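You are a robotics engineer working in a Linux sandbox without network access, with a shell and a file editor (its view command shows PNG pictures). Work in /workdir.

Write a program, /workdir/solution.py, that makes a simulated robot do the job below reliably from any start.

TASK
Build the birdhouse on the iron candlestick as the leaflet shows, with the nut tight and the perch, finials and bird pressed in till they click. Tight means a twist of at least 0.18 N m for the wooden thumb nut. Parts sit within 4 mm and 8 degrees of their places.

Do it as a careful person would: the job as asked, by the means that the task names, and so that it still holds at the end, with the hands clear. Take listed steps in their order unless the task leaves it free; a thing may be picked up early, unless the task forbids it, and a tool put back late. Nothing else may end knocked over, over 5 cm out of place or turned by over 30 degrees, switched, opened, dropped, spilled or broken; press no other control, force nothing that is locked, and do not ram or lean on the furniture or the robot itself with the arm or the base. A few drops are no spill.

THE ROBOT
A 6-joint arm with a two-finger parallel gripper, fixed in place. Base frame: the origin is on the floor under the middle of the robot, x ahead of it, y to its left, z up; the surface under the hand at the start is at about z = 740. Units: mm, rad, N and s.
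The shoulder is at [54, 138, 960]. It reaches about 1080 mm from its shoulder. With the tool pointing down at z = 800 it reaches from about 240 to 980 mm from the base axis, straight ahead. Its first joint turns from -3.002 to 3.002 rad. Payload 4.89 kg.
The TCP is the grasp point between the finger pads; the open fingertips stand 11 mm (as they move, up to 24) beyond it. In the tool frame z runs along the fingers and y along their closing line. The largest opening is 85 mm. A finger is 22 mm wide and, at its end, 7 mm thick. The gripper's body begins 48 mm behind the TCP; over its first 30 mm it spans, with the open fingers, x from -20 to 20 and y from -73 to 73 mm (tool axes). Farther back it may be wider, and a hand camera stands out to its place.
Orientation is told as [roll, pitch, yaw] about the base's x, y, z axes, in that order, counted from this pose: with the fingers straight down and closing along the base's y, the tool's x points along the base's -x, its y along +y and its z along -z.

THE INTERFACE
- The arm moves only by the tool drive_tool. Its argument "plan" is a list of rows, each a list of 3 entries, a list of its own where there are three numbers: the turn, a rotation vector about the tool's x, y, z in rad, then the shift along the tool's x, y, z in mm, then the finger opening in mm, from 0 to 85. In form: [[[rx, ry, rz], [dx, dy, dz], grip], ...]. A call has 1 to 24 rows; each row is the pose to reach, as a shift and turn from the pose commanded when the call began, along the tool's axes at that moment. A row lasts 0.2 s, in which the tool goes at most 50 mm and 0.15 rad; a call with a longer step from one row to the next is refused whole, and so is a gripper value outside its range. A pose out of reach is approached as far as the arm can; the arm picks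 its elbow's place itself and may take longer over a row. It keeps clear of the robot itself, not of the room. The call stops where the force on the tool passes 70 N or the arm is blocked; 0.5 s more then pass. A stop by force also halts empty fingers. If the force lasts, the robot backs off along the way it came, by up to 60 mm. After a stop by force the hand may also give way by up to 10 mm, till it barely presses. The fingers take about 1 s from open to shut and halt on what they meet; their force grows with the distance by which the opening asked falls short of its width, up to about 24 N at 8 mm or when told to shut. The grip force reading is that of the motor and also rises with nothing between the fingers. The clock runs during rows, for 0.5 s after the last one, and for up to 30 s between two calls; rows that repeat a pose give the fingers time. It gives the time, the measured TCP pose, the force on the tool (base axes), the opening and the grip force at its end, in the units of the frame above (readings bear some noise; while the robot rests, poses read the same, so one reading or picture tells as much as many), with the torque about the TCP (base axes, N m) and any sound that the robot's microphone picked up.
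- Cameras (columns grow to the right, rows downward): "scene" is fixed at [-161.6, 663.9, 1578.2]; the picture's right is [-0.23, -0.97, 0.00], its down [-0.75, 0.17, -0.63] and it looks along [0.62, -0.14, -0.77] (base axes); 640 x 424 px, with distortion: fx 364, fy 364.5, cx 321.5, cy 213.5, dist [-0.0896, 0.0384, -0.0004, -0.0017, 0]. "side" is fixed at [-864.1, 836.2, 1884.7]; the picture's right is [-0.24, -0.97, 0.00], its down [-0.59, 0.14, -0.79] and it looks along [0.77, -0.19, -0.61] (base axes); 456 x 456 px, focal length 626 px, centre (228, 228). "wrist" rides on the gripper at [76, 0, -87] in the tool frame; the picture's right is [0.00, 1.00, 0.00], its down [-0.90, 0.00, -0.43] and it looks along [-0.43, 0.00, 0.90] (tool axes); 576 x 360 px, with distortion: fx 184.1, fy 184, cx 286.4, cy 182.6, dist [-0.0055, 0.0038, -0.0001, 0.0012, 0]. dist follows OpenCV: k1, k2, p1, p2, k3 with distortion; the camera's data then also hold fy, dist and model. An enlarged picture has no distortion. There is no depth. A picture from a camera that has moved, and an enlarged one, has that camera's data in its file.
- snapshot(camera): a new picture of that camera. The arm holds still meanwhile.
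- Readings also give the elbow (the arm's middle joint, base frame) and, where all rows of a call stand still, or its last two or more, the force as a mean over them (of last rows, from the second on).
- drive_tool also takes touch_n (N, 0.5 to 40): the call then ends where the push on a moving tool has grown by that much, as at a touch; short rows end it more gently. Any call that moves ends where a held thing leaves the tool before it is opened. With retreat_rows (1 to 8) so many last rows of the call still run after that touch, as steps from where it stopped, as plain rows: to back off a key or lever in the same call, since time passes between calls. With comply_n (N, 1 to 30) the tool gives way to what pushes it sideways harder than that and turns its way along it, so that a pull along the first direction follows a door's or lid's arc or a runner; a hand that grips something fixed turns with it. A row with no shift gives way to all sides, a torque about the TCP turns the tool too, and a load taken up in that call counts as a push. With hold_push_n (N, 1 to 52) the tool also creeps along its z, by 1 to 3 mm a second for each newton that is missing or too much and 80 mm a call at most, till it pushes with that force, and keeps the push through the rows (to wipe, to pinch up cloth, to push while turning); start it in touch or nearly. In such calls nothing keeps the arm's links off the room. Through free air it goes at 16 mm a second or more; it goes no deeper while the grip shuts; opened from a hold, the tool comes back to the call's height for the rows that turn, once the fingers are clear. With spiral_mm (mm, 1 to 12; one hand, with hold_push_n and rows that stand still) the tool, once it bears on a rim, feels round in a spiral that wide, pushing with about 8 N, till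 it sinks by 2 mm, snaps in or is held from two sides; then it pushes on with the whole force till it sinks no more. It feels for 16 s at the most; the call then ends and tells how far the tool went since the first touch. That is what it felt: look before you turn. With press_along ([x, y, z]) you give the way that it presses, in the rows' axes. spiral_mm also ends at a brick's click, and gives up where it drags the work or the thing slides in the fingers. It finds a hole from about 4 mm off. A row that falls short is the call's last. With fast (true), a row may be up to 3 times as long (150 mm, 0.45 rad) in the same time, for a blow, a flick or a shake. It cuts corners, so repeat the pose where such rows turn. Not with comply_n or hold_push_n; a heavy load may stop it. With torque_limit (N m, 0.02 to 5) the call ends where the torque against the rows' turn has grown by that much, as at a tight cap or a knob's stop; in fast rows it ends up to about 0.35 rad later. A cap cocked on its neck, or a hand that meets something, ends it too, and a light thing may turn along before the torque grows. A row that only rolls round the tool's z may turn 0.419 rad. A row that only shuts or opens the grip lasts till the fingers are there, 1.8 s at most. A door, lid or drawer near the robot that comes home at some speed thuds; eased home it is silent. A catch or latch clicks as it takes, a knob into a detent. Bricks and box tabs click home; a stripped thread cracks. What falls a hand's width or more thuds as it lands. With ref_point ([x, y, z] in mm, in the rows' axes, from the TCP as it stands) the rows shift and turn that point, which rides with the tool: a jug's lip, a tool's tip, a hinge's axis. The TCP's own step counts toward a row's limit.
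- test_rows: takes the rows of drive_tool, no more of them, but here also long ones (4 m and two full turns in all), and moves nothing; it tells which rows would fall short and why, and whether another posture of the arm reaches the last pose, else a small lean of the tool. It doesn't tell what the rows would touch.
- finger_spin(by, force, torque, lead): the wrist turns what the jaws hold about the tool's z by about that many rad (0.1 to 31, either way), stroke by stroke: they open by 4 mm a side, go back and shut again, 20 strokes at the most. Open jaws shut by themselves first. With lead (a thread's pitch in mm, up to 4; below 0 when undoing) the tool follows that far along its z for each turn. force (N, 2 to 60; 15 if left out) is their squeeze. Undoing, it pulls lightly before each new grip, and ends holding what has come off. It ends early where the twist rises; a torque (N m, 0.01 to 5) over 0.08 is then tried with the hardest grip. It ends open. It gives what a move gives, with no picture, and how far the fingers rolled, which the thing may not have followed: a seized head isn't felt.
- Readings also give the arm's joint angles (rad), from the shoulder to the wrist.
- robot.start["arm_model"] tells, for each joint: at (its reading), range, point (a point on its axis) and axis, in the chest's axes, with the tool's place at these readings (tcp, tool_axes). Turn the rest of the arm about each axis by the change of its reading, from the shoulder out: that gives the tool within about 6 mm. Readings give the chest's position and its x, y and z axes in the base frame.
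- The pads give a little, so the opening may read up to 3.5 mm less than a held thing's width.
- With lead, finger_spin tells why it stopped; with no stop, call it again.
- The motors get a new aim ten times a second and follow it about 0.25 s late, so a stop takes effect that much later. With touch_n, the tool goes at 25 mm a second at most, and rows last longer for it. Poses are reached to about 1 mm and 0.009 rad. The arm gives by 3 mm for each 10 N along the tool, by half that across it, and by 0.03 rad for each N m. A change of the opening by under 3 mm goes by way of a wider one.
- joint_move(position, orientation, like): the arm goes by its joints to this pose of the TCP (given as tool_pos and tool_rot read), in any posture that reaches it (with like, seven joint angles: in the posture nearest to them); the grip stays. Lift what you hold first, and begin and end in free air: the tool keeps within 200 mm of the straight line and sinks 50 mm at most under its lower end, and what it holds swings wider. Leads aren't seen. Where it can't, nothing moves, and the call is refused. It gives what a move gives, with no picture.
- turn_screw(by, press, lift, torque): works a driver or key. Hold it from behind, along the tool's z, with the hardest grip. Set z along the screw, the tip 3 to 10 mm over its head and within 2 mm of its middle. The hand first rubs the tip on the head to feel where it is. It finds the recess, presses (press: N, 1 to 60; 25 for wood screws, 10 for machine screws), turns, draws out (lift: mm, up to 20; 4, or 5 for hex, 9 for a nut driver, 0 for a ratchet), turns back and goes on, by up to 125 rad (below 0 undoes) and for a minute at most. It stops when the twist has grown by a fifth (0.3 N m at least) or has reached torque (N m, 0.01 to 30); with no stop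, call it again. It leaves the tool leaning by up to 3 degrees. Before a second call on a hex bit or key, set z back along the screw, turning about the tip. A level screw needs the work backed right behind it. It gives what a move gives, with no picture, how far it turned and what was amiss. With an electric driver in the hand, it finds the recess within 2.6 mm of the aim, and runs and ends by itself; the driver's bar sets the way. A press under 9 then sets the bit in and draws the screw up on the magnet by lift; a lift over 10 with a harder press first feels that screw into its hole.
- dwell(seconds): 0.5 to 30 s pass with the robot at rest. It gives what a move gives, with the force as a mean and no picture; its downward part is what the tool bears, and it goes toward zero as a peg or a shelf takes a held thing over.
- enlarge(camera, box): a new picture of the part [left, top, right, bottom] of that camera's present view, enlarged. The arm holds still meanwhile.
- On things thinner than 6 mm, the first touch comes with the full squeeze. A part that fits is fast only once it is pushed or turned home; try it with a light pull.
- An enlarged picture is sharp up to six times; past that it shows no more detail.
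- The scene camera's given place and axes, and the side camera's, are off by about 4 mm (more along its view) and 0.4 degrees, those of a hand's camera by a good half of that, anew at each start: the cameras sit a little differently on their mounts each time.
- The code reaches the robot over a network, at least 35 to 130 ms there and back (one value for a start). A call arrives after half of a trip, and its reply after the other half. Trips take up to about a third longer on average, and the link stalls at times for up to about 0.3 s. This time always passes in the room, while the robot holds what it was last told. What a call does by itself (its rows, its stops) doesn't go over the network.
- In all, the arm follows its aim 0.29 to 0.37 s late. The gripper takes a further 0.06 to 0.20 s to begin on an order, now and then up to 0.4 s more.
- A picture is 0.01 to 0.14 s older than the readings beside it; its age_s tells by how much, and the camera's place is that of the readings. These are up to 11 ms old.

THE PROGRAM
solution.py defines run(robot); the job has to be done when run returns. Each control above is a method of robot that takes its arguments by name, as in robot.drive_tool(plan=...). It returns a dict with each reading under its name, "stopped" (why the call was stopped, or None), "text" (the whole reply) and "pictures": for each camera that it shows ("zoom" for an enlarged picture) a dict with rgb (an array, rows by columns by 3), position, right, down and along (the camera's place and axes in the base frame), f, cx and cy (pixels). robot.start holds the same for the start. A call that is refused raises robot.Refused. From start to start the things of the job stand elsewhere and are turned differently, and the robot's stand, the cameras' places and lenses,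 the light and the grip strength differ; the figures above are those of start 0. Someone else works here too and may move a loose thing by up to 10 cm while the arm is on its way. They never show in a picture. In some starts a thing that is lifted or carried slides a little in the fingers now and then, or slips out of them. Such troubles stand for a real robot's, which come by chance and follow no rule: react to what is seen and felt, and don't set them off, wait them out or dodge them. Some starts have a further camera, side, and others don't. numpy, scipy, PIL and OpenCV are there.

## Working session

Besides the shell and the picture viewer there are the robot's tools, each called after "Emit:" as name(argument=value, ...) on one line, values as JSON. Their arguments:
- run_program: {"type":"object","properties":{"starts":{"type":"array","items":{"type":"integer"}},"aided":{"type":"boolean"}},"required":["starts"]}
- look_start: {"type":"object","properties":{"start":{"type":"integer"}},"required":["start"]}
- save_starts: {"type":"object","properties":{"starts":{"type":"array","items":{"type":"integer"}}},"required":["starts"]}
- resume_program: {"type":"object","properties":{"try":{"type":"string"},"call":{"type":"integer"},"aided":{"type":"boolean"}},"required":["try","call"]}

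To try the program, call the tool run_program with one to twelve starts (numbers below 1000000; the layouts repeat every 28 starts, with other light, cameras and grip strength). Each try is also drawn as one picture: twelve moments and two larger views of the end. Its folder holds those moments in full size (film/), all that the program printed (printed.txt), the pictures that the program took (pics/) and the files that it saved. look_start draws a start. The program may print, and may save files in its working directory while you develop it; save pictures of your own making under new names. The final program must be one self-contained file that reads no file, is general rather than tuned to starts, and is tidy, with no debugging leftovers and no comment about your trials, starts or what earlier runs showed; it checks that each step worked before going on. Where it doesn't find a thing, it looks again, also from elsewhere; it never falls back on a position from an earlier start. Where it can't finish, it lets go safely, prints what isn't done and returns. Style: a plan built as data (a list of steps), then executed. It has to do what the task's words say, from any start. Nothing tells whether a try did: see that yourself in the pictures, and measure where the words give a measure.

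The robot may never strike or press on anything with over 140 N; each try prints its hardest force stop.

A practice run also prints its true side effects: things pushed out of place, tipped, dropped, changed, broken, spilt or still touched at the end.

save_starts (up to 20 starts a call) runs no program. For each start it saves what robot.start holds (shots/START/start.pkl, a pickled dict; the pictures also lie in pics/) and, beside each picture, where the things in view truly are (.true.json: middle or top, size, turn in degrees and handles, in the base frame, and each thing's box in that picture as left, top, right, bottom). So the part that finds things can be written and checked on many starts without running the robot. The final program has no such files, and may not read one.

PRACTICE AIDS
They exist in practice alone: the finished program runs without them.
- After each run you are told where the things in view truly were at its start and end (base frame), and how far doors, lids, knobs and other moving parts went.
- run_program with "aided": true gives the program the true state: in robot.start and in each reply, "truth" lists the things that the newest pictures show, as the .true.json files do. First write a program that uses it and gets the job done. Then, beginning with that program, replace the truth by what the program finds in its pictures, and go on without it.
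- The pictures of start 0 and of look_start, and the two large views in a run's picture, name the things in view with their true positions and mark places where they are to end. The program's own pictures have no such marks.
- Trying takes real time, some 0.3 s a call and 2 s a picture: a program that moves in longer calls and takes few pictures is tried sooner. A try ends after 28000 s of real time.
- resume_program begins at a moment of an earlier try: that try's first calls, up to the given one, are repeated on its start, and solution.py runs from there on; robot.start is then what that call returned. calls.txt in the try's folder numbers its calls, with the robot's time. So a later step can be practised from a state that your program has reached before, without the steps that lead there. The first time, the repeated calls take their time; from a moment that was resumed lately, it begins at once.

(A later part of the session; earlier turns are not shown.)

```bash
cd /workdir; cat src/a_geometry.py src/b_kit.py
```

```text
"""Builds the birdhouse on the iron candlestick, as its leaflet shows.

Lengths are in mm and forces in N. Angles are in degrees, except for joint angles and rotation vectors.
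"""
import collections
import functools
import itertools
import math
from dataclasses import dataclass, replace

import cv2
import numpy as np
from scipy.spatial import ConvexHull
from scipy.spatial.transform import Rotation


class Trouble(Exception):
    """Something did not work, and may be tried again."""


class Failure(Exception):
    """The job cannot be finished."""


# ---------------------------------------------------------------- poses and shapes

class Pose:
    """A rigid placement. pose @ pose composes; pose @ points places the points."""

    def __init__(self, p=(0, 0, 0), R=np.eye(3)):
        self.p, self.R = np.array(p, float), np.array(R, float)

    def __matmul__(self, other):
        if isinstance(other, Pose):
            return Pose(self.R @ other.p + self.p, self.R @ other.R)
        return np.asarray(other, float) @ self.R.T + self.p

    def inverse(self):
        back = np.linalg.inv(self.R)
        return Pose(-back @ self.p, back)

    def moved(self, shift):
        return Pose(self.p + shift, self.R)

    def rotvec(self):
        return Rotation.from_matrix(self.R).as_rotvec()

    def angle(self):
        return math.degrees(np.linalg.norm(self.rotvec()))

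    def yaw(self):
        return math.degrees(math.atan2(self.R[1, 0], self.R[0, 0]))

    def towards(self, other, share):
        step = self.inverse() @ other
        return self @ twist(np.r_[step.p, step.rotvec()] * share)


def twist(x):
    return Pose(x[:3], Rotation.from_rotvec(x[3:]).as_matrix())


def turn(axis, degrees):
    return Pose(R=Rotation.from_euler(axis, degrees, degrees=True).as_matrix())


def about(frame, motion):
    """A motion that is given in a frame, in the base frame."""
    return frame @ motion @ frame.inverse()


def at(x=0.0, y=0.0, z=0.0, yaw=0.0):
    return Pose((x, y, z), turn("z", yaw).R)


X, Y, Z = np.eye(3)
DOWN = Pose(R=np.diag([-1.0, 1.0, -1.0]))


def box(x0, x1, y0, y1, z0, z1):
    return np.array(list(itertools.product((x0, x1), (y0, y1), (z0, z1))), float)


def plate(outline, y0, y1):
    """An (x, z) outline, drawn out along y."""
    return np.array([(x, y, z) for x, z in outline for y in (y0, y1)], float)


def lathe(*profile, sides=20):
    """A (radius, z) profile, turned round z."""
    a = np.arange(sides) * 2 * np.pi / sides
    return np.concatenate([np.c_[r * np.cos(a), r * np.sin(a), np.full(sides, z)] for r, z in profile])


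def egg(x, z, length, width, height, pitch=0.0):
    ball = lathe(*[(math.sin(u), math.cos(u)) for u in np.linspace(0.1, np.pi - 0.1, 10)], sides=16)
    return at(x, 0, z) @ turn("y", -pitch) @ (ball[:, [2, 0, 1]] * [length, width, height])


def slot(x, y, length, width):
    """The rim of a slot in the plane z = 0, with that plane's normal."""
    corners = [(-1, -1), (1, -1), (1, 1), (-1, 1)]
    return np.array([(x + i * length / 2, y + j * width / 2, 0) for i, j in corners]), Z


def bore(pose, radius):
    """The rim of a round hole in the xy plane of a pose, with that plane's normal."""
    return pose @ lathe((radius, 0)), pose.R[:, 2]


class Shape:
    """A union of convex solids, with the rims of its holes and points along all its edges."""

    def __init__(self, solids, rims=(), colour=None, step=2.5):
        self.solids, self.colour, self.planes, edges = solids, colour, [], []
        for points in solids:
            hull = ConvexHull(points)
            normal, corner = hull.equations[:, :3], hull.simplices
            self.planes.append(np.unique(hull.equations.round(5), axis=0))
            i, k = np.nonzero(hull.neighbors > np.arange(len(normal))[:, None])
            j = hull.neighbors[i, k]
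            rows = np.c_[points[corner[i, (k + 1) % 3]], points[corner[i, (k + 2) % 3]], normal[i], normal[j]]
            edges.append(rows[(normal[i] * normal[j]).sum(1) < 0.99999])
        edges += [np.c_[loop, np.roll(loop, -1, 0), np.tile(n, (len(loop), 2))] for loop, n in rims]
        start, end, left, right = np.split(np.concatenate(edges), 4, axis=1)
        length = np.linalg.norm(end - start, axis=1)
        count = np.maximum(1, np.round(length / step)).astype(int)
        e = np.repeat(np.arange(len(count)), count)
        along = (np.arange(len(e)) - np.repeat(np.cumsum(count) - count, count) + 0.5) / count[e]
        self.points = start[e] + along[:, None] * (end - start)[e]
        self.tangent = ((end - start) / length[:, None])[e]
        self.weight = np.minimum(1, (length / count)[e] / step)
        self.left, self.right = left[e], right[e]
        bend = (self.left * self.right).sum(1)
        self.sharp = (bend < 0.8) | (bend > 0.999999)
        self.corners = np.concatenate(solids)
        self.low, self.high = self.corners.min(0), self.corners.max(0)
        self.middle, self.radius = (self.low + self.high) / 2, np.linalg.norm(self.high - self.low) / 2

    def inner(self):
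        """Points spread evenly through the shape."""
        points = np.random.default_rng(0).uniform(self.low, self.high, (3000, 3))
        return points[self.depths(points) < -1.5][:60]

    def centre(self):
        """The centre of mass."""
        points = np.random.default_rng(0).uniform(self.low, self.high, (20000, 3))
        return points[self.depths(points) < 0].mean(0)

    def depths(self, points):
        """How far outside each point lies."""
        return np.min([(points @ planes[:, :3].T + planes[:, 3]).max(1) for planes in self.planes], axis=0)

    def hides(self, points, eye, margin):
        """Which points lie behind this shape, grown by the margin, as seen from the eye."""
        hidden = np.zeros(len(points), bool)
        ray = points - eye
        aside = np.linalg.norm(np.cross(ray, self.middle - eye), axis=1)
        near = np.nonzero(aside < (self.radius + 3) * np.linalg.norm(ray, axis=1))[0]
        for planes in self.planes if len(near) else ():
            a = points[near] @ planes[:, :3].T + planes[:, 3] - margin
            b = planes[:, :3] @ eye + planes[:, 3] - margin
            cut = a / np.where(a == b, 1e-9, a - b)
            enter = np.where((a > 0) & (b <= 0), cut, 0).max(1)
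            leave = np.where((a <= 0) & (b > 0), cut, 1).min(1)
            hidden[near] |= (enter < leave) & ~((a > 0) & (b > 0)).any(1)
        return hidden

    def outline(self, eye):
        """The edge points that show from the eye."""
        ray = eye - self.points
        a, b = (ray * self.left).sum(1) > 0, (ray * self.right).sum(1) > 0
        shown = np.nonzero((a != b) | (self.sharp & a & b))[0]
        return shown[~self.hides(self.points[shown], eye, -0.15)]

    def distance(self, points, far):
        """How near the nearest of the points is, up to far."""
        points = points[((points > self.low - far) & (points < self.high + far)).all(1)]
        return self.depths(points).min(initial=far)


@dataclass(eq=False)
class Thing:
    name: str
    shape: Shape
    pose: Pose

    def moved(self, motion):
        return Thing(self.name, self.shape, motion @ self.pose)

    def middle(self):
        return self.pose @ self.shape.middle

    def corners(self):
        return self.pose @ self.shape.corners

    def gap(self, other, far):
        """The room between two things, up to far."""
        if np.linalg.norm(self.middle() - other.middle()) > self.shape.radius + other.shape.radius + far:
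            return far
        relative = self.pose.inverse() @ other.pose
        return min(self.shape.distance(relative @ other.shape.points, far),
                   other.shape.distance(relative.inverse() @ self.shape.points, far))


# ---------------------------------------------------------------- the kit

GABLE_Y, WALL_X, PICKET_Y, PICKET_XS = 42.0, 40.0, -94.0, (19.0, -19.0, 41.0, -41.0, 63.0, -63.0)
PERCH_Z, PEAK_Z, RIDGE_Z, FINIAL_Y = 41.0, 122.0, 92.0, 50.0
TABLE_Z, SEAT_Z, STUD_Z = 740.0, 86.7, 95.0
PEG = lathe((4, 0), (4, -11), sides=12)


def gable(*rims):
    """Origin: the middle of the lower edge. The cleats that guide the walls are on the +y side."""
    cleats = [plate([(x + s * 3.5, 1), (x + s * 11.5, 1), (x + s * 11.5, 61.6), (x + s * 6.5, 61.6),
                     (x + s * 3.5, 56)], 6.01, 11) for x in (-WALL_X, WALL_X) for s in (-1, 1)]
    board = plate([(-52, 0), (52, 0), (52, 70), (0, PEAK_Z), (-52, 70)], -6, 6)
    shape = Shape([board, box(-25, 25, -6, 6, -11, -0.01), *cleats], rims, "red")
    shape.inner = np.array([(x, y, z) for x, y, z in shape.inner if z > 62 or (abs(x) < 27 and z > 0)])
    return shape


CANDLESTICK = Shape([box(-62, 62, -62, 62, 0, 8.7), lathe((46, 8.71), (46, 14), (12, 30), sides=32),
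                     lathe((36, 68), (36, 74.7), sides=32), box(-10.9, 10.9, -10.9, 10.9, 74.71, 84.1),
                     lathe((4, 84.11), (4, STUD_Z), sides=12)], colour="black")
FLOOR_SLOTS = [slot(0, 0, 24.8, 24.8), slot(0, GABLE_Y, 53.5, 15), slot(0, -GABLE_Y, 53.5, 15),
               *[slot(x, PICKET_Y, 17.4, 9.1) for x in PICKET_XS]]
FLOOR = Shape([box(-76, 76, -104.5, 60.5, -12, 0), box(-20, 20, -71.5, -55, 0.01, 15)],
              FLOOR_SLOTS + [(loop - 12 * Z, -Z) for loop, _ in FLOOR_SLOTS[:3]], "green")
NUT = Shape([lathe((16.9, 0.7), (16.6, 16.8), sides=32)], [bore(at(z=0.7) @ turn("x", 180), 4.3)], "brown")
BACK_GABLE = gable()
FRONT_GABLE = gable(bore(at(0, -6, 74.7) @ turn("x", 90), 15), bore(at(0, 6, 74.7) @ turn("x", -90), 15),
                    bore(at(0, -6, PERCH_Z) @ turn("x", 90), 6))
GABLES = (BACK_GABLE, FRONT_GABLE)
WALL = Shape([box(-35.3, 35.3, -3, 3, 0, 77)], colour="red")
PICKET = Shape([plate([(-7, 0), (7, 0), (7, 43), (0, 52), (-7, 43)], -3, 3)], colour="white")
ROOF = Shape([box(-9.55, 9.55, -64, 64, 68, RIDGE_Z),
              *[plate([(s * 0.01, 65.6), (s * 65.6, 0), (s * 69.4, 3.8), (s * 3.8, 69.4)], -64, 64) for s in (-1, 1)]],
             [bore(at(0, y, RIDGE_Z), 5.8) for y in (-FINIAL_Y, 0, FINIAL_Y)], "grey")
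FINIAL = Shape([lathe((8.1, 0.01), (8.1, 3.7), (5, 6.6)), lathe((5, 6.61), (8.5, 11.8), (8.5, 21.6), (2.8, 28.4)),
                lathe((2.8, 28.41), (0.65, 34.5)), PEG], colour="white")
PERCH = Shape([lathe((6.6, 0.01), (6.6, 2.6), (5, 5.3)), lathe((5, 5.31), (5, 28.6)),
               lathe((5, 28.61), (8, 30), (8, 36.4), (4.5, 39.6), (1, 40)), PEG], colour="pine")
BIRD = Shape([egg(1.7, 20.8, 20, 11.5, 11.5, 14.3), egg(15.9, 33.6, 8, 8, 8), egg(-20.5, 24.1, 13.5, 4, 3.6, -19.5),
              at(0, 0, 33.6) @ turn("y", 90) @ lathe((2.2, 24.1), (0.2, 30.3), sides=8),
              lathe((6.8, 0.01), (6.8, 3)), lathe((2.5, 3.01), (2.5, 12), sides=12), PEG], colour="blue")
LEAFLET = Shape([np.array([(x, y, z) for x in (-211, 211) for y, z in ((0, 0), (149, 263), (191, 0))])], colour="white")


def holder(length, width, height, rims):
    return Shape([box(-length / 2, length / 2, -width / 2, width / 2, 0, height)],
                 [(loop + Z * height, normal) for loop, normal in rims])


PICKET_ROWS = list(itertools.product((-24, 24), (-50, 0, 50)))
GABLE_RACK = holder(270, 60, 19.5, [slot(x, 0, 53.5, 15) for x in (-72, 72)])
WALL_RACK = holder(210, 54, 20, [slot(x, 0, 74, 9.1) for x in (-54, 54)])
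PICKET_RACK = holder(90, 150, 18, [slot(x, y, 17.4, 9.1) for x, y in PICKET_ROWS])
TRAY = holder(90, 150, 21.5, [bore(at(x, y), 5.8) for x in (-24, 24) for y in (-40, 40)])

# What stands together on the table: (name, shape, pose), the thing that carries the others first.
GROUPS = [
    [("gable rack", GABLE_RACK, at()), ("front gable", FRONT_GABLE, at(72, 0, 19.6)),
     ("back gable", BACK_GABLE, at(-72, 0, 19.6))],
    [("wall rack", WALL_RACK, at()), ("wall 1", WALL, at(-54, 0, 5.6)), ("wall 2", WALL, at(54, 0, 5.6))],
    [("leaflet", LEAFLET, at())],
    [("floor", FLOOR, at(z=12))],
    [("candlestick", CANDLESTICK, at())],
    [("roof", ROOF, at())],
    [("picket rack", PICKET_RACK, at()),
     *[(f"picket {i + 1}", PICKET, at(x, y, 7)) for i, (x, y) in enumerate(PICKET_ROWS)]],
    [("tray", TRAY, at()), ("perch", PERCH, at(-24, -40, 22)), ("finial 1", FINIAL, at(24, -40, 22)),
     ("finial 2", FINIAL, at(-24, 40, 22)), ("bird", BIRD, at(24, 40, 22, 90))],
    [("nut", NUT, at())],
]

# The motions that leave a part as it was.
ROUND, HALF_TURNS = [at(yaw=a) for a in range(0, 360, 30)], [at(), at(yaw=180)]
SYMMETRIES = {FLOOR: [at()], FRONT_GABLE: [at()], BACK_GABLE: [at()], BIRD: [at()], PICKET: HALF_TURNS, ROOF: HALF_TURNS,
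              WALL: HALF_TURNS + [at(z=77) @ turn(axis, 180) for axis in "xy"], NUT: ROUND, FINIAL: ROUND, PERCH: ROUND}


def squared(shape, pose):
    """The same pose; for a round part that is not upright, with its y axis level."""
    if SYMMETRIES.get(shape) is not ROUND or abs(pose.R[2, 2]) > 0.98:
        return pose
    return pose @ at(yaw=math.degrees(math.atan2(pose.R[2, 1], pose.R[2, 0])))


def misplacement(thing, goal):
    """How far a thing's middle is from where it would be in the goal pose, and by how much it is turned."""
    errors = [(goal @ same).inverse() @ thing.pose for same in SYMMETRIES.get(thing.shape, [Pose()])]
    error = min(errors, key=Pose.angle)
    angle = math.degrees(math.acos(min(1, error.R[2, 2]))) if SYMMETRIES.get(thing.shape) is ROUND else error.angle()
    return math.dist(error @ thing.shape.middle, thing.shape.middle), angle


@functools.cache
def rests(shape):
    """The poses in which a part can rest on the plane z = 0 with its centre over the origin, the lowest first."""
    planes, poses = ConvexHull(shape.corners).equations, []
    heights = -(planes[:, :3] @ shape.centre + planes[:, 3])
    for height, down in zip(np.sort(heights), planes[np.argsort(heights), :3]):
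        foot = shape.corners[(shape.corners - shape.centre) @ down > height - 0.5] - shape.centre
        lying = Pose(R=Rotation.align_vectors([-Z], [down])[0].as_matrix())
        stable = ConvexHull((lying @ foot)[:, :2]).equations[:, 2].max() < -0.06 * height
        if stable and all((pose @ same).R[2] @ down > -0.9 for pose in poses for same in SYMMETRIES[shape]):
            lying = squared(shape, lying)
            poses.append(lying.moved(Z * height - lying @ shape.centre))
    return poses


# ---------------------------------------------------------------- the robot's build

SHOULDER = np.array([60.0, 0.0, 960.0])
UPPER_ARM, FOREARM, WRIST_SIDE, WRIST_OUT, WRIST_TO_TCP = 425.0, 392.0, 134.0, 100.0, 242.0
ROLL_LIMIT = 2.98
CAMERA_MOUNT = at(75.6, 0, -87.5) @ turn("y", -25.5) @ turn("z", 90)


def fingertip(opening):
    """How far the fingertips stand beyond the TCP."""
    return math.sqrt(57.15 ** 2 - (opening / 2 - 5.6) ** 2) - 32.9


def pads(opening):
    tip = fingertip(opening)
    half = [(11, tip - 37.5), (11, tip - 4), (9.8, tip - 1.2), (7, tip)]
    outline = [(s * x, z) for x, z in half for s in (-1, 1)]
    return [plate(outline, s * opening / 2, s * (opening / 2 + 6.6)) for s in (-1, 1)]


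@functools.cache
def hand_shape(opening):
    """The gripper and its camera in the tool frame."""
    def link(half_width, side, *joints, radius=6.5):
        return np.array([(x, side * (y + radius * math.cos(a)), z + radius * math.sin(a)) for y, z in joints
                         for a in np.arange(8) * np.pi / 4 for x in (-half_width, half_width)])

    inner, tip = opening / 2, fingertip(opening)
    swing = math.asin((inner - 5.6) / 57.15) - 0.70
    knuckle = (30.6 + 31.8 * math.cos(swing + 0.13), -83.4 - 31.8 * math.sin(swing + 0.13))
    solids = [lathe((38, -78), (42, -150), (42, -200), sides=12), box(-20, 20, -38, 38, -78, -62),
              box(-56, -38, -17, 17, -135, -70), CAMERA_MOUNT @ box(-19, 19, -19, 19, -32, -8), *pads(opening)]
    for side in (-1, 1):
        solids += [link(7.5, side, (inner + 6.5, tip - 30), (inner + 7.8, tip - 45), (inner + 25.7, tip - 51)),
                   link(19.5, side, (inner + 7.8, tip - 45), (12.7, -77)),
                   link(13.5, side, (inner + 25.7, tip - 51), knuckle, (30.6, -83.4))]
    return Shape(solids, step=4)


def hand_at(tool, opening):
    return Thing("hand", hand_shape(round(min(85, max(1, opening)))), tool)


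def joints_for(tool):
    """The six joint angles for a tool pose, and how much farther the arm could stretch."""
    axis = tool.R[:, 2]
    wrist = tool.p - WRIST_TO_TCP * axis - SHOULDER
    pan = math.atan2(wrist[1], wrist[0]) - math.asin(WRIST_SIDE / max(WRIST_SIDE, math.hypot(*wrist[:2])))
    out, side = np.array([math.cos(pan), math.sin(pan), 0]), np.array([-math.sin(pan), math.cos(pan), 0])
    link = np.cross(axis, side)
    bend = math.atan2(np.linalg.norm(link), axis @ side)
    link /= np.linalg.norm(link) + 1e-12
    x, z = (wrist - WRIST_OUT * link) @ out, (wrist - WRIST_OUT * link)[2]
    elbow = math.acos(np.clip((x * x + z * z - UPPER_ARM ** 2 - FOREARM ** 2) / (2 * UPPER_ARM * FOREARM), -1, 1))
    lift = math.atan2(x, z) - math.atan2(FOREARM * math.sin(elbow), UPPER_ARM + FOREARM * math.cos(elbow))
    pitch = lift + elbow + math.atan2(link[2], link @ out)
    roll = math.atan2(link @ tool.R[:, 1], -link @ tool.R[:, 0])
    return np.array([pan, lift, elbow, pitch, bend, roll]), UPPER_ARM + FOREARM - math.hypot(x, z)


def arm_at(joints):
    """The tool pose for six joint angles, and points along the wrist and the forearm."""
    pan, lift, elbow, pitch, bend, roll = joints
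    out, side = np.array([math.cos(pan), math.sin(pan), 0]), np.array([-math.sin(pan), math.cos(pan), 0])
    fore = math.sin(lift + elbow) * out + math.cos(lift + elbow) * Z
    end = SHOULDER + UPPER_ARM * (math.sin(lift) * out + math.cos(lift) * Z) + FOREARM * fore
    link = math.cos(pitch - lift - elbow) * out + math.sin(pitch - lift - elbow) * Z
    wrist = end + WRIST_SIDE * side + WRIST_OUT * link
    axis = math.cos(bend) * side + math.sin(bend) * np.cross(side, link)
    x = -math.cos(roll) * link - math.sin(roll) * np.cross(axis, link)
    points = [wrist, wrist - WRIST_OUT * link, end + WRIST_SIDE / 2 * side, *[end - d * fore for d in (0, 80, 160, 240)]]
    return Pose(wrist + WRIST_TO_TCP * axis, np.c_[x, np.cross(axis, x), axis]), np.array(points)


def reachable(tool, spare=3.0):
    joints, slack = joints_for(tool)
    return slack >= spare and abs(joints[5]) < ROLL_LIMIT and 0.35 < joints[4] < np.pi - 0.35


def polar(point):
    """Radius and bearing of a point about the arm's base."""
    x, y = np.asarray(point)[:2] - SHOULDER[:2]
    return math.hypot(x, y), math.degrees(math.atan2(y, x))
```

```bash
cd /workdir; cat src/c_vision.py
```

```text
# ---------------------------------------------------------------- seeing

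# log(red / green), log(blue / green) and log brightness: of the table's wood, and of each colour against the wood.
WOOD = (0.27, -0.39, 4.6)
TONES = {"green": (-0.39, 0.05, 0.0), "black": (-0.16, 0.27, -0.8), "brown": (0.07, 0.05, -0.35),
         "grey": (-0.23, 0.32, -0.1), "red": (0.73, 0.19, -0.6), "white": (-0.15, 0.21, 0.25),
         "pine": (0.02, -0.03, 0.1), "blue": (-0.6, 0.65, 0.05), "wood": (0, 0, 0)}


class View:
    """An undistorted picture with its camera's pose, and the hand as it stood."""

    def __init__(self, rgb, focal, centre, camera, hand):
        self.rgb, self.focal, self.centre, self.camera, self.hand = rgb, focal, np.array(centre), camera, hand

    def smooth(self):
        return cv2.GaussianBlur(self.rgb.astype(np.float32), (0, 0), 0.7)

    def pixels(self, local):
        return local[..., :2] / np.maximum(local[..., 2:], 1) * self.focal + self.centre

    def project(self, points):
        return self.pixels(self.camera.inverse() @ points)

    def contains(self, pixels):
        return ((pixels > 2) & (pixels < np.array(self.rgb.shape[1::-1]) - 3)).all(-1)

    def in_sight(self, points, others, owner=None):
        """Which points lie in the picture with nothing before them but the thing that they belong to."""
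        local = self.camera.inverse() @ points
        seen = self.contains(self.pixels(local)) & (local[:, 2] > 20)
        for other in (self.hand, *others):
            if other.name != owner:
                back, margin = other.pose.inverse(), 1 if other is self.hand and owner != "fingers" else -0.8
                seen[seen] = ~other.shape.hides(back @ points[seen], back @ self.camera.p, margin)
        return seen

    def shown(self, thing, others):
        """The edge points of a thing that are in sight."""
        index = thing.shape.outline(thing.pose.inverse() @ self.camera.p)
        return index[self.in_sight(thing.pose @ thing.shape.points[index], others, thing.name)]

    def tones(self):
        red, green, blue = np.moveaxis(np.log(self.smooth + 6), 2, 0)
        tones = np.stack([red - green, blue - green, (red + green + blue) / 3], axis=2)
        some = tones[::4, ::4]
        wooden = (abs(some - WOOD) < (0.15, 0.2, 0.8)).all(2)
        off_middle = np.linalg.norm(np.argwhere(wooden) - np.array(wooden.shape) / 2, axis=1)
        wood = some[wooden][np.argsort(off_middle)[:wooden.size // 8]]
        return tones - np.float32(np.median(wood, axis=0) if len(wood) > wooden.size // 12 else WOOD)

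    def likeness(self, colour, known=()):
        """How well each pixel fits a colour, from 0 to 1; 0 where a known thing accounts for that colour."""
        tone = np.float32(TONES[colour])
        doubt = np.float32([0.06 + 0.2 * np.hypot(*tone[:2])] * 2 + [0.4])
        likeness = np.exp(-(((self.tones - tone) / doubt) ** 2).sum(2) / 2)
        if colour == "white":
            likeness[self.smooth.min(2) > 225] = 1
        for thing in (t for t in known if t.shape.colour == colour):
            for solid in thing.shape.solids:
                grown = solid + np.sign(solid - solid.mean(0)) * (6 if thing.shape is LEAFLET else 0)
                likeness[self.patch(self.camera.inverse() @ thing.pose @ grown)] = 0
        return likeness

    def coloured(self, things, others):
        """How well the picture shows the colours of the things where they are thought to be."""
        values = []
        for thing in (t for t in things if t.shape.colour):
            points = thing.pose @ thing.shape.inner
            points = points[self.in_sight(points, [*things, *others], thing.name)]
            values += list(lookup(self.likeness(thing.shape.colour), self.project(points)))
        return np.mean(np.minimum(1, 4 * np.array(values))) if values else 0.8

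    def edge_maps(self):
        """For each of eight directions, how clearly an edge runs that way through each pixel."""
        fine = self.smooth - cv2.GaussianBlur(self.smooth, (0, 0), 2.5)
        dx, dy = (cv2.Sobel(fine, -1, *order, scale=0.25) for order in ((1, 0), (0, 1)))
        xx, yy, xy = (dx * dx).sum(2), (dy * dy).sum(2), (dx * dy).sum(2)
        strength, across = (xx + yy) / (xx + yy + 50), np.arctan2(2 * xy, xx - yy) / 2
        return [strength * np.sin(across - k * math.pi / 8) ** 12 for k in range(8)]

    def patch(self, local):
        """The rows and columns of the pixels that a convex solid covers; its corners are in the camera's frame."""
        mask = np.zeros(self.rgb.shape[:2], np.uint8)
        front, back = local[local[:, 2] > 10], local[local[:, 2] <= 10, None]
        if len(front):
            cuts = front + (back - front) * ((front[:, 2:] - 10) / (front[:, 2:] - back[..., 2:]))
            cv2.fillConvexPoly(mask, cv2.convexHull(np.int32(self.pixels(np.vstack([front, *cuts])).round())), 1)
        return np.nonzero(mask)

    def depth_map(self, things):
        """How far from the camera's plane the nearest of the things lies at each pixel."""
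        depth = np.full(self.rgb.shape[:2], 1e4, np.float32)
        for thing in things:
            placed = self.camera.inverse() @ thing.pose
            for solid, planes in zip(thing.shape.solids, thing.shape.planes):
                rows, columns = self.patch(placed @ solid)
                normals = planes[:, :3] @ placed.R.T
                offsets = planes[:, 3] - normals @ placed.p
                rays = np.c_[(np.c_[columns, rows] - self.centre) / self.focal, np.ones(len(rows))]
                entry = offsets[offsets > 0] / np.maximum(1e-3, -rays @ normals[offsets > 0].T)
                depth[rows, columns] = np.minimum(depth[rows, columns], entry.max(1, initial=0))
        return depth


def lookup(image, pixels, *layer):
    """The values of an image at the nearest pixels, 0 outside it."""
    column, row = np.moveaxis(np.rint(pixels).astype(int), -1, 0)
    inside = (column >= 0) & (row >= 0) & (column < image.shape[-1]) & (row < image.shape[-2])
    return image[(*layer, row * inside, column * inside)] * inside


def sample(image, pixels):
    pixels = pixels.astype(np.float32)
    return cv2.remap(image, pixels[..., 0], pixels[..., 1], cv2.INTER_LINEAR, borderMode=cv2.BORDER_REPLICATE)


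class Slack:
    """A small motion that is sought. The spread is the doubt about it, along and about the axes of a frame."""

    def __init__(self, spread):
        self.pose, self.stiffness = Pose(), np.r_[spread[:3], np.radians(spread[3:])] ** -2.0


class Edges:
    """The edge points of some things that show in a view, paired with edges of the picture.

    The things move by each of the slacks in turn: {slack: the frame that it is given in}.
    """

    def __init__(self, view, things, others, slacks):
        picks = [(thing, view.shown(thing, [*others, *things])) for thing in things]
        self.view, self.slacks = view, slacks
        self.points = np.concatenate([t.pose @ t.shape.points[i] for t, i in picks])
        self.tangent = np.concatenate([t.shape.tangent[i] @ t.pose.R.T for t, i in picks])
        self.length = np.concatenate([t.shape.weight[i] for t, i in picks])

    def to_camera(self):
        motion = self.view.camera.inverse()
        for slack, frame in reversed(self.slacks.items()):
            motion = motion @ about(frame, slack.pose)
        return motion

    def pair(self, reach):
        """Finds the likeliest edge of the picture across each point, within about reach."""
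        view, to_camera = self.view, self.to_camera()
        local = to_camera @ self.points
        pixels, self.scale = view.pixels(local), view.focal / local[:, 2]
        along = view.pixels(local + self.tangent @ to_camera.R.T) - pixels
        size = np.linalg.norm(along, axis=1) + 1e-9
        along /= size[:, None]
        self.normal = along[:, ::-1] * [-1, 1]
        self.expected = self.length * np.minimum(1, size / self.scale)
        span = int(max(3, reach * np.median(self.scale))) + 2
        steps = np.arange(-span, span + 1)
        grid = pixels[:, None] + steps[None, :, None] * self.normal[:, None]
        profile = sum(sample(view.smooth, grid + k * along[:, None]) for k in (-2, 0, 2)) / 3
        slope = np.linalg.norm(profile[:, 2:] - profile[:, :-2], axis=2)
        before, middle, after = slope[:, :-2], slope[:, 1:-1], slope[:, 2:]
        strength = middle * ((middle >= before) & (middle > after))
        offset = steps[2:-2] + np.clip((before - after) / np.minimum(before - 2 * middle + after, -1e-6), -1, 1) / 2
        merit = strength ** 2.5 / (strength ** 2 + 64) * np.exp(-2 * (offset / span) ** 2)
        best = np.arange(len(merit)), merit.argmax(1)
        self.found = pixels + offset[best][:, None] * self.normal
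        self.weight = self.expected * strength[best] ** 2 / (strength[best] ** 2 + 25)

    def misfit(self):
        """How far each point lies from its edge in pixels, and how that changes with the slacks."""
        local = self.to_camera() @ self.points
        error = ((self.view.pixels(local) - self.found) * self.normal).sum(1)
        pull = np.c_[self.normal, -(self.normal * local[:, :2]).sum(1) / local[:, 2]] * self.scale[:, None]
        frames = [frame.inverse() @ self.view.camera for frame in self.slacks.values()]
        return error, np.hstack([np.c_[pull @ f.R.T, np.cross(f @ local, pull @ f.R.T)] for f in frames])

    def borne_out(self):
        """The share of the edges that the picture confirms, the rarer direction counting as much as the other."""
        near = abs(self.misfit()[0]) < np.maximum(1, 0.5 * self.scale)
        found, expected = (np.linalg.det(self.normal.T * w @ self.normal) for w in (self.weight * near, self.expected))
        return math.sqrt(max(0, found) / (expected + 1e-6))


def adjust(sights, reach):
    """Takes up the slacks of some edges till they lie on those of the pictures. Returns the share borne out."""
    sights = [edges for edges in sights if len(edges.points) > 5]
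    if not sights:
        return 0.0
    slacks = list(dict.fromkeys(slack for edges in sights for slack in edges.slacks))
    columns = [np.concatenate([6 * slacks.index(slack) + np.arange(6) for slack in e.slacks]) for e in sights]
    stiffness = np.concatenate([slack.stiffness for slack in slacks])
    x = np.zeros(len(stiffness))
    for width in [*np.geomspace(reach, 0.7, 3 + round(2.5 * math.log(reach / 0.7))), 0.7]:
        for edges in sights:
            edges.pair(width)
        for _ in range(3):
            matrix, vector = np.diag(stiffness), -stiffness * x
            for edges, index in zip(sights, columns):
                error, jacobian = edges.misfit()
                soft = np.maximum(0.6, width * edges.scale / 4)
                weighted = jacobian.T * (edges.weight / (1 + (error / soft) ** 2) ** 2 / (2 * soft) ** 2)
                matrix[np.ix_(index, index)] += weighted @ jacobian
                vector[index] -= weighted @ error
            x += np.linalg.solve(matrix, vector)
            for slack, taken in zip(slacks, x.reshape(-1, 6)):
                slack.pose = twist(taken)
    return np.average([edges.borne_out() for edges in sights], weights=[len(edges.points) for edges in sights])


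ON_TABLE = (20, 20, 0.3, 0.1, 0.1, 10)
ROUGHLY_ON_TABLE = (20, 20, 3, 0.5, 0.5, 10)


def fit(things, views, others, frame, spread, reach):
    """Moves things as one body till their edges lie on those in the views. Returns the motion and how well they do."""
    slack = Slack(spread)
    quality = adjust([Edges(view, things, others, {slack: frame}) for view in views], reach)
    return about(frame, slack.pose), quality


class Clues:
    """What a view shows of some things that are sought, once the known things are accounted for."""

    def __init__(self, view, sought, known, table):
        self.view, self.depth = view, view.depth_map([view.hand, *known])
        self.scale = view.focal / (view.camera.p[2] - table)
        self.colours = {t.shape.colour: view.likeness(t.shape.colour, known) for t in sought if t.shape.colour}
        unexplained = np.ones_like(self.depth)
        for thing in known:
            for point in thing.pose @ thing.shape.points[view.shown(thing, known)]:
                cv2.circle(unexplained, np.int32(view.project(point).round()), 2, 0, -1)
        unexplained *= cv2.erode(self.depth, np.ones((7, 7))) > 140
        blots = [np.ones((2 * round(reach * max(1, self.scale)) + 1,) * 2) for reach in (1, 2, 5)]
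        edges = np.array([sum(cv2.dilate(m * unexplained, blot) for blot in blots) / 3 for m in view.edge_maps])
        self.edges = edges - 0.6 * edges.mean(0)

    def place(self, points):
        """The pixels of points, and which of them are in sight."""
        local = self.view.camera.inverse() @ points
        pixels = self.view.pixels(local)
        return pixels, local[..., 2] < lookup(self.depth, pixels) + 2


def buried(points, things, table):
    """Which points lie well inside one of the things or under the table's top."""
    inside = points[..., 2] < table - 2
    for thing in things:
        local = thing.pose.inverse() @ points
        near = ((local > thing.shape.low) & (local < thing.shape.high)).all(-1)
        inside[near] |= thing.shape.depths(local[near]) < -2
    return inside


class Hunt:
    """Looks for things that move as one body, by how well the colours and edges of some views suit them.

    A trial is a row of six: where the anchor, a point inside the largest thing, goes, and the turn about it.
    """

    def __init__(self, things, views, known, table):
        self.clues, self.known, self.table = [Clues(view, things, known, table) for view in views], known, table
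        self.random, self.painted = np.random.default_rng(0), [t for t in things if t.shape.colour]
        key = self.key = max(self.painted, key=lambda t: t.shape.radius)
        self.anchor = key.pose @ min(key.shape.inner, key=lambda point: math.dist(point, key.shape.middle))
        self.step = np.clip(key.shape.radius / 8, 4, 16)
        edges = np.concatenate([np.c_[t.pose @ t.shape.points - self.anchor, t.shape.tangent @ t.pose.R.T,
                                      t.shape.left @ t.pose.R.T, t.shape.right @ t.pose.R.T, t.shape.sharp]
                                for t in things])
        share = np.concatenate([t.shape.weight * (1 if t.shape.colour else 0.3) for t in things])
        self.edges = np.split(self.random.choice(edges, 400, p=share / share.sum()), [3, 6, 9, 12], 1)

    def rate(self, trials, with_edges):
        spin, spots = Rotation.from_rotvec(-trials[:, 3:]).as_matrix(), trials[:, None, :3]
        inner = {thing: spots + (thing.pose @ thing.shape.inner - self.anchor) @ spin for thing in self.painted}
        colour, edge = np.zeros((2, 2, len(trials)))
        for clues, thing in itertools.product(self.clues, self.painted):
            pixels, seen = clues.place(inner[thing])
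            colour += (lookup(clues.colours[thing.shape.colour], pixels) * seen).sum(1), seen.sum(1) + 10
        score = colour[0] / colour[1] * (buried(inner[self.key][:, :20], self.known, self.table).mean(1) < 0.33)
        if not with_edges:
            return score
        points, tangent, left, right = (vectors @ spin for vectors in self.edges[:4])
        points += spots
        for clues in self.clues:
            a, b = (np.einsum("ijk,ijk->ij", clues.view.camera.p - points, side) > 0 for side in (left, right))
            pixels, seen = clues.place(points)
            seen &= (a != b) | ((self.edges[4].T > 0) & a & b)
            dx, dy = np.moveaxis(clues.view.project(points + tangent) - pixels, 2, 0)
            layer = np.rint(np.arctan2(dy, dx) * 8 / np.pi).astype(int) % 8
            edge += (lookup(clues.edges, pixels, layer) * seen).sum(1), seen.sum(1) + 10
        return np.sqrt(score) * edge[0] / edge[1]

    def best(self, trials, count, apart=0.0, with_edges=True):
        """The best trials, so many steps apart."""
        scores = [self.rate(chunk, with_edges) for chunk in np.array_split(trials, 1 + len(trials) // 500)]
        trials, chosen = trials[np.argsort(-np.concatenate(scores))], []
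        turns = Rotation.from_rotvec(trials[:, 3:]).as_quat()
        while apart and len(trials) and len(chosen) < count:
            chosen.append(trials[0])
            keep = ((abs(trials - trials[0])[:, :3].max(1) > apart * self.step)
                    | (abs(turns @ turns[0]) < math.cos(math.radians(apart * 5))))
            trials, turns = trials[keep], turns[keep]
        return np.array(chosen or trials[:count])

    def improve(self, trials, freedom, scatters, count):
        """Scatters the best trials again and again, along and about the axes that are free."""
        for scatter in scatters:
            trials = self.best(trials, 60, 1 + 2 * scatter)
            more = np.tile(trials, (30, 1))
            noise = self.random.normal(0, scatter, more.shape) * freedom * np.repeat([self.step, 0.17], 3)
            turns = Rotation.from_rotvec(noise[:, 3:]) * Rotation.from_rotvec(more[:, 3:])
            trials = np.r_[trials, np.c_[more[:, :3] + noise[:, :3], turns.as_rotvec()]]
        return self.best(trials, count, 2)

    def motions(self, trials):
        return [twist(trial) @ Pose(-self.anchor) for trial in trials]

    def among(self, motions):
        """The likeliest of some motions."""
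        return self.motions(self.best(np.array([np.r_[m @ self.anchor, m.rotvec()] for m in motions]), 16, 0.6))

    @staticmethod
    def grid(region, heights, step):
        middle, radius = region
        steps = np.arange(-radius, radius, step)
        points = np.stack(np.meshgrid(steps, steps, heights), axis=-1).reshape(-1, 3)
        return points[np.hypot(*points.T[:2]) < radius] + [middle[0], middle[1], 0]

    def on_table(self, region):
        """The likeliest motions that slide and turn the things over a round region of the table: (middle, radius)."""
        clues, spots = self.clues[0], self.grid(region, self.anchor[2:], self.step)
        colour, size = clues.colours[self.key.shape.colour], (round(4 * self.key.shape.radius * clues.scale),) * 2
        contrast = (colour - cv2.blur(colour, size)) * (cv2.blur(clues.view.likeness("wood"), size) > 0.05)
        pixels, seen = clues.place(spots)
        merit = seen * lookup(contrast, pixels)
        spots = spots[np.argsort(-merit)[:min(1500, (merit > 0.15).sum())]]
        if not len(spots):
            return []
        turned = [np.c_[spots, np.tile(yaw * Z, (len(spots), 1))] for yaw in np.radians(range(0, 360, 10))]
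        trials = np.concatenate([self.best(group, 800, with_edges=False) for group in turned])
        return self.motions(self.improve(trials, (1, 1, 0, 0, 0, 1), (0.7, 0.4, 0.2), 10))

    def anywhere(self, region, top):
        """The likeliest motions that leave a single part in any attitude over a round region, up to a height."""
        shape, step, random, count = self.key.shape, self.step, self.random, 5000
        spots = self.grid(region, np.arange(self.table + 3, top, 1.5 * step), 1.5 * step)
        spots, trials = spots[~buried(spots, self.known, self.table)], []
        merit = np.zeros(len(spots))
        for clues in self.clues:
            width = shape.radius * clues.scale
            clue = (cv2.GaussianBlur(clues.colours[shape.colour], (0, 0), width / 6)
                    * cv2.GaussianBlur(clues.edges.max(0), (0, 0), width / 3))
            pixels, seen = clues.place(spots)
            merit += np.log(np.where(seen, lookup(clue, pixels) + 0.01, 0.04))
        spots, own = spots[np.argsort(-merit)[:5000]], Rotation.from_matrix(self.key.pose.R)
        lying = Rotation.from_matrix([rest.R for rest in rests(shape)]) * own.inv()
        while len(spots) and len(trials) < 6:
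            near = np.linalg.norm(spots - spots[0], axis=1) < shape.radius
            yaws = Rotation.from_rotvec(random.uniform(0, 2 * np.pi, (count, 1)) * Z)
            turns = np.r_[(yaws * lying[random.integers(len(lying), size=count)]).as_rotvec(),
                          Rotation.from_quat(random.normal(size=(count, 4))).as_rotvec()]
            places = random.choice(spots[near][:40], 2 * count) + random.normal(0, step / 2, (2 * count, 3))
            trials.append(self.best(np.c_[places, turns], 2000, with_edges=False))
            spots = spots[~near]
        flips = own * Rotation.from_euler("xy", list(itertools.product((0, 180), range(0, 360, 15))), True) * own.inv()
        trials = [np.c_[np.tile(trial[:3], (len(flips), 1)), (Rotation.from_rotvec(trial[3:]) * flips).as_rotvec()]
                  for trial in self.improve(np.concatenate(trials), 1, (1, 0.7, 0.5), 12)]
        return self.motions(self.improve(np.concatenate(trials), 1, (0.8, 0.6, 0.4, 0.3, 0.2), 30))


def calibrate(groups, views, finger_view, fingers, far_views, reach):
    """Makes the things on the table, the views of the hand's camera and the far views of the fixed one agree.

    Corrects them all, and returns the correction to the seat of the hand's camera.
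    """
    mount, fixed = Slack((3, 3, 3, 0.3, 0.3, 0.3)), Slack((4, 4, 6, 0.5, 0.5, 0.5))
    table = Slack((0.01, 0.01, 3, 0.001, 0.001, 0.001))
    cameras = {view: {mount: view.camera, Slack((0.2, 0.2, 0.2, 0.03, 0.03, 0.03)): view.camera}
               for view in (*views, finger_view)} | {view: {fixed: view.camera} for view in far_views}
    places = [{Slack((10, 10, 0.1, 0.05, 0.05, 3)): group[0].pose, table: Pose()} for group in groups]
    kit = [thing for group in groups for thing in group]
    adjust([Edges(finger_view, [fingers], [], cameras[finger_view]),
            *[Edges(view, group, kit, place | cameras[view]) for view in (*views, *far_views)
              for group, place in zip(groups, places)]], reach)
    for group, place in zip(groups, places):
        for thing, (slack, frame) in itertools.product(group, place.items()):
            thing.pose = about(frame, slack.pose) @ thing.pose
    for view in cameras:
        view.camera = view.camera @ (fixed if view in far_views else mount).pose.inverse()
    return mount.pose.inverse()


def take_aim(view, things):
    """Corrects the pose of a view's camera roughly, by things whose places are known. Returns how well they fit."""
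    fits = []
    for angles in itertools.product((0, -0.6, 0.6, -1.2, 1.2), repeat=2):
        start = about(view.camera, turn("xy", angles))
        motion, quality = fit([t.moved(start) for t in things], [view], [], view.camera, (4, 4, 6, 0.5, 0.5, 0.5), 8)
        fits.append((quality, motion @ start))
    quality, motion = max(fits, key=lambda f: f[0])
    view.camera = motion.inverse() @ view.camera
    return quality
```

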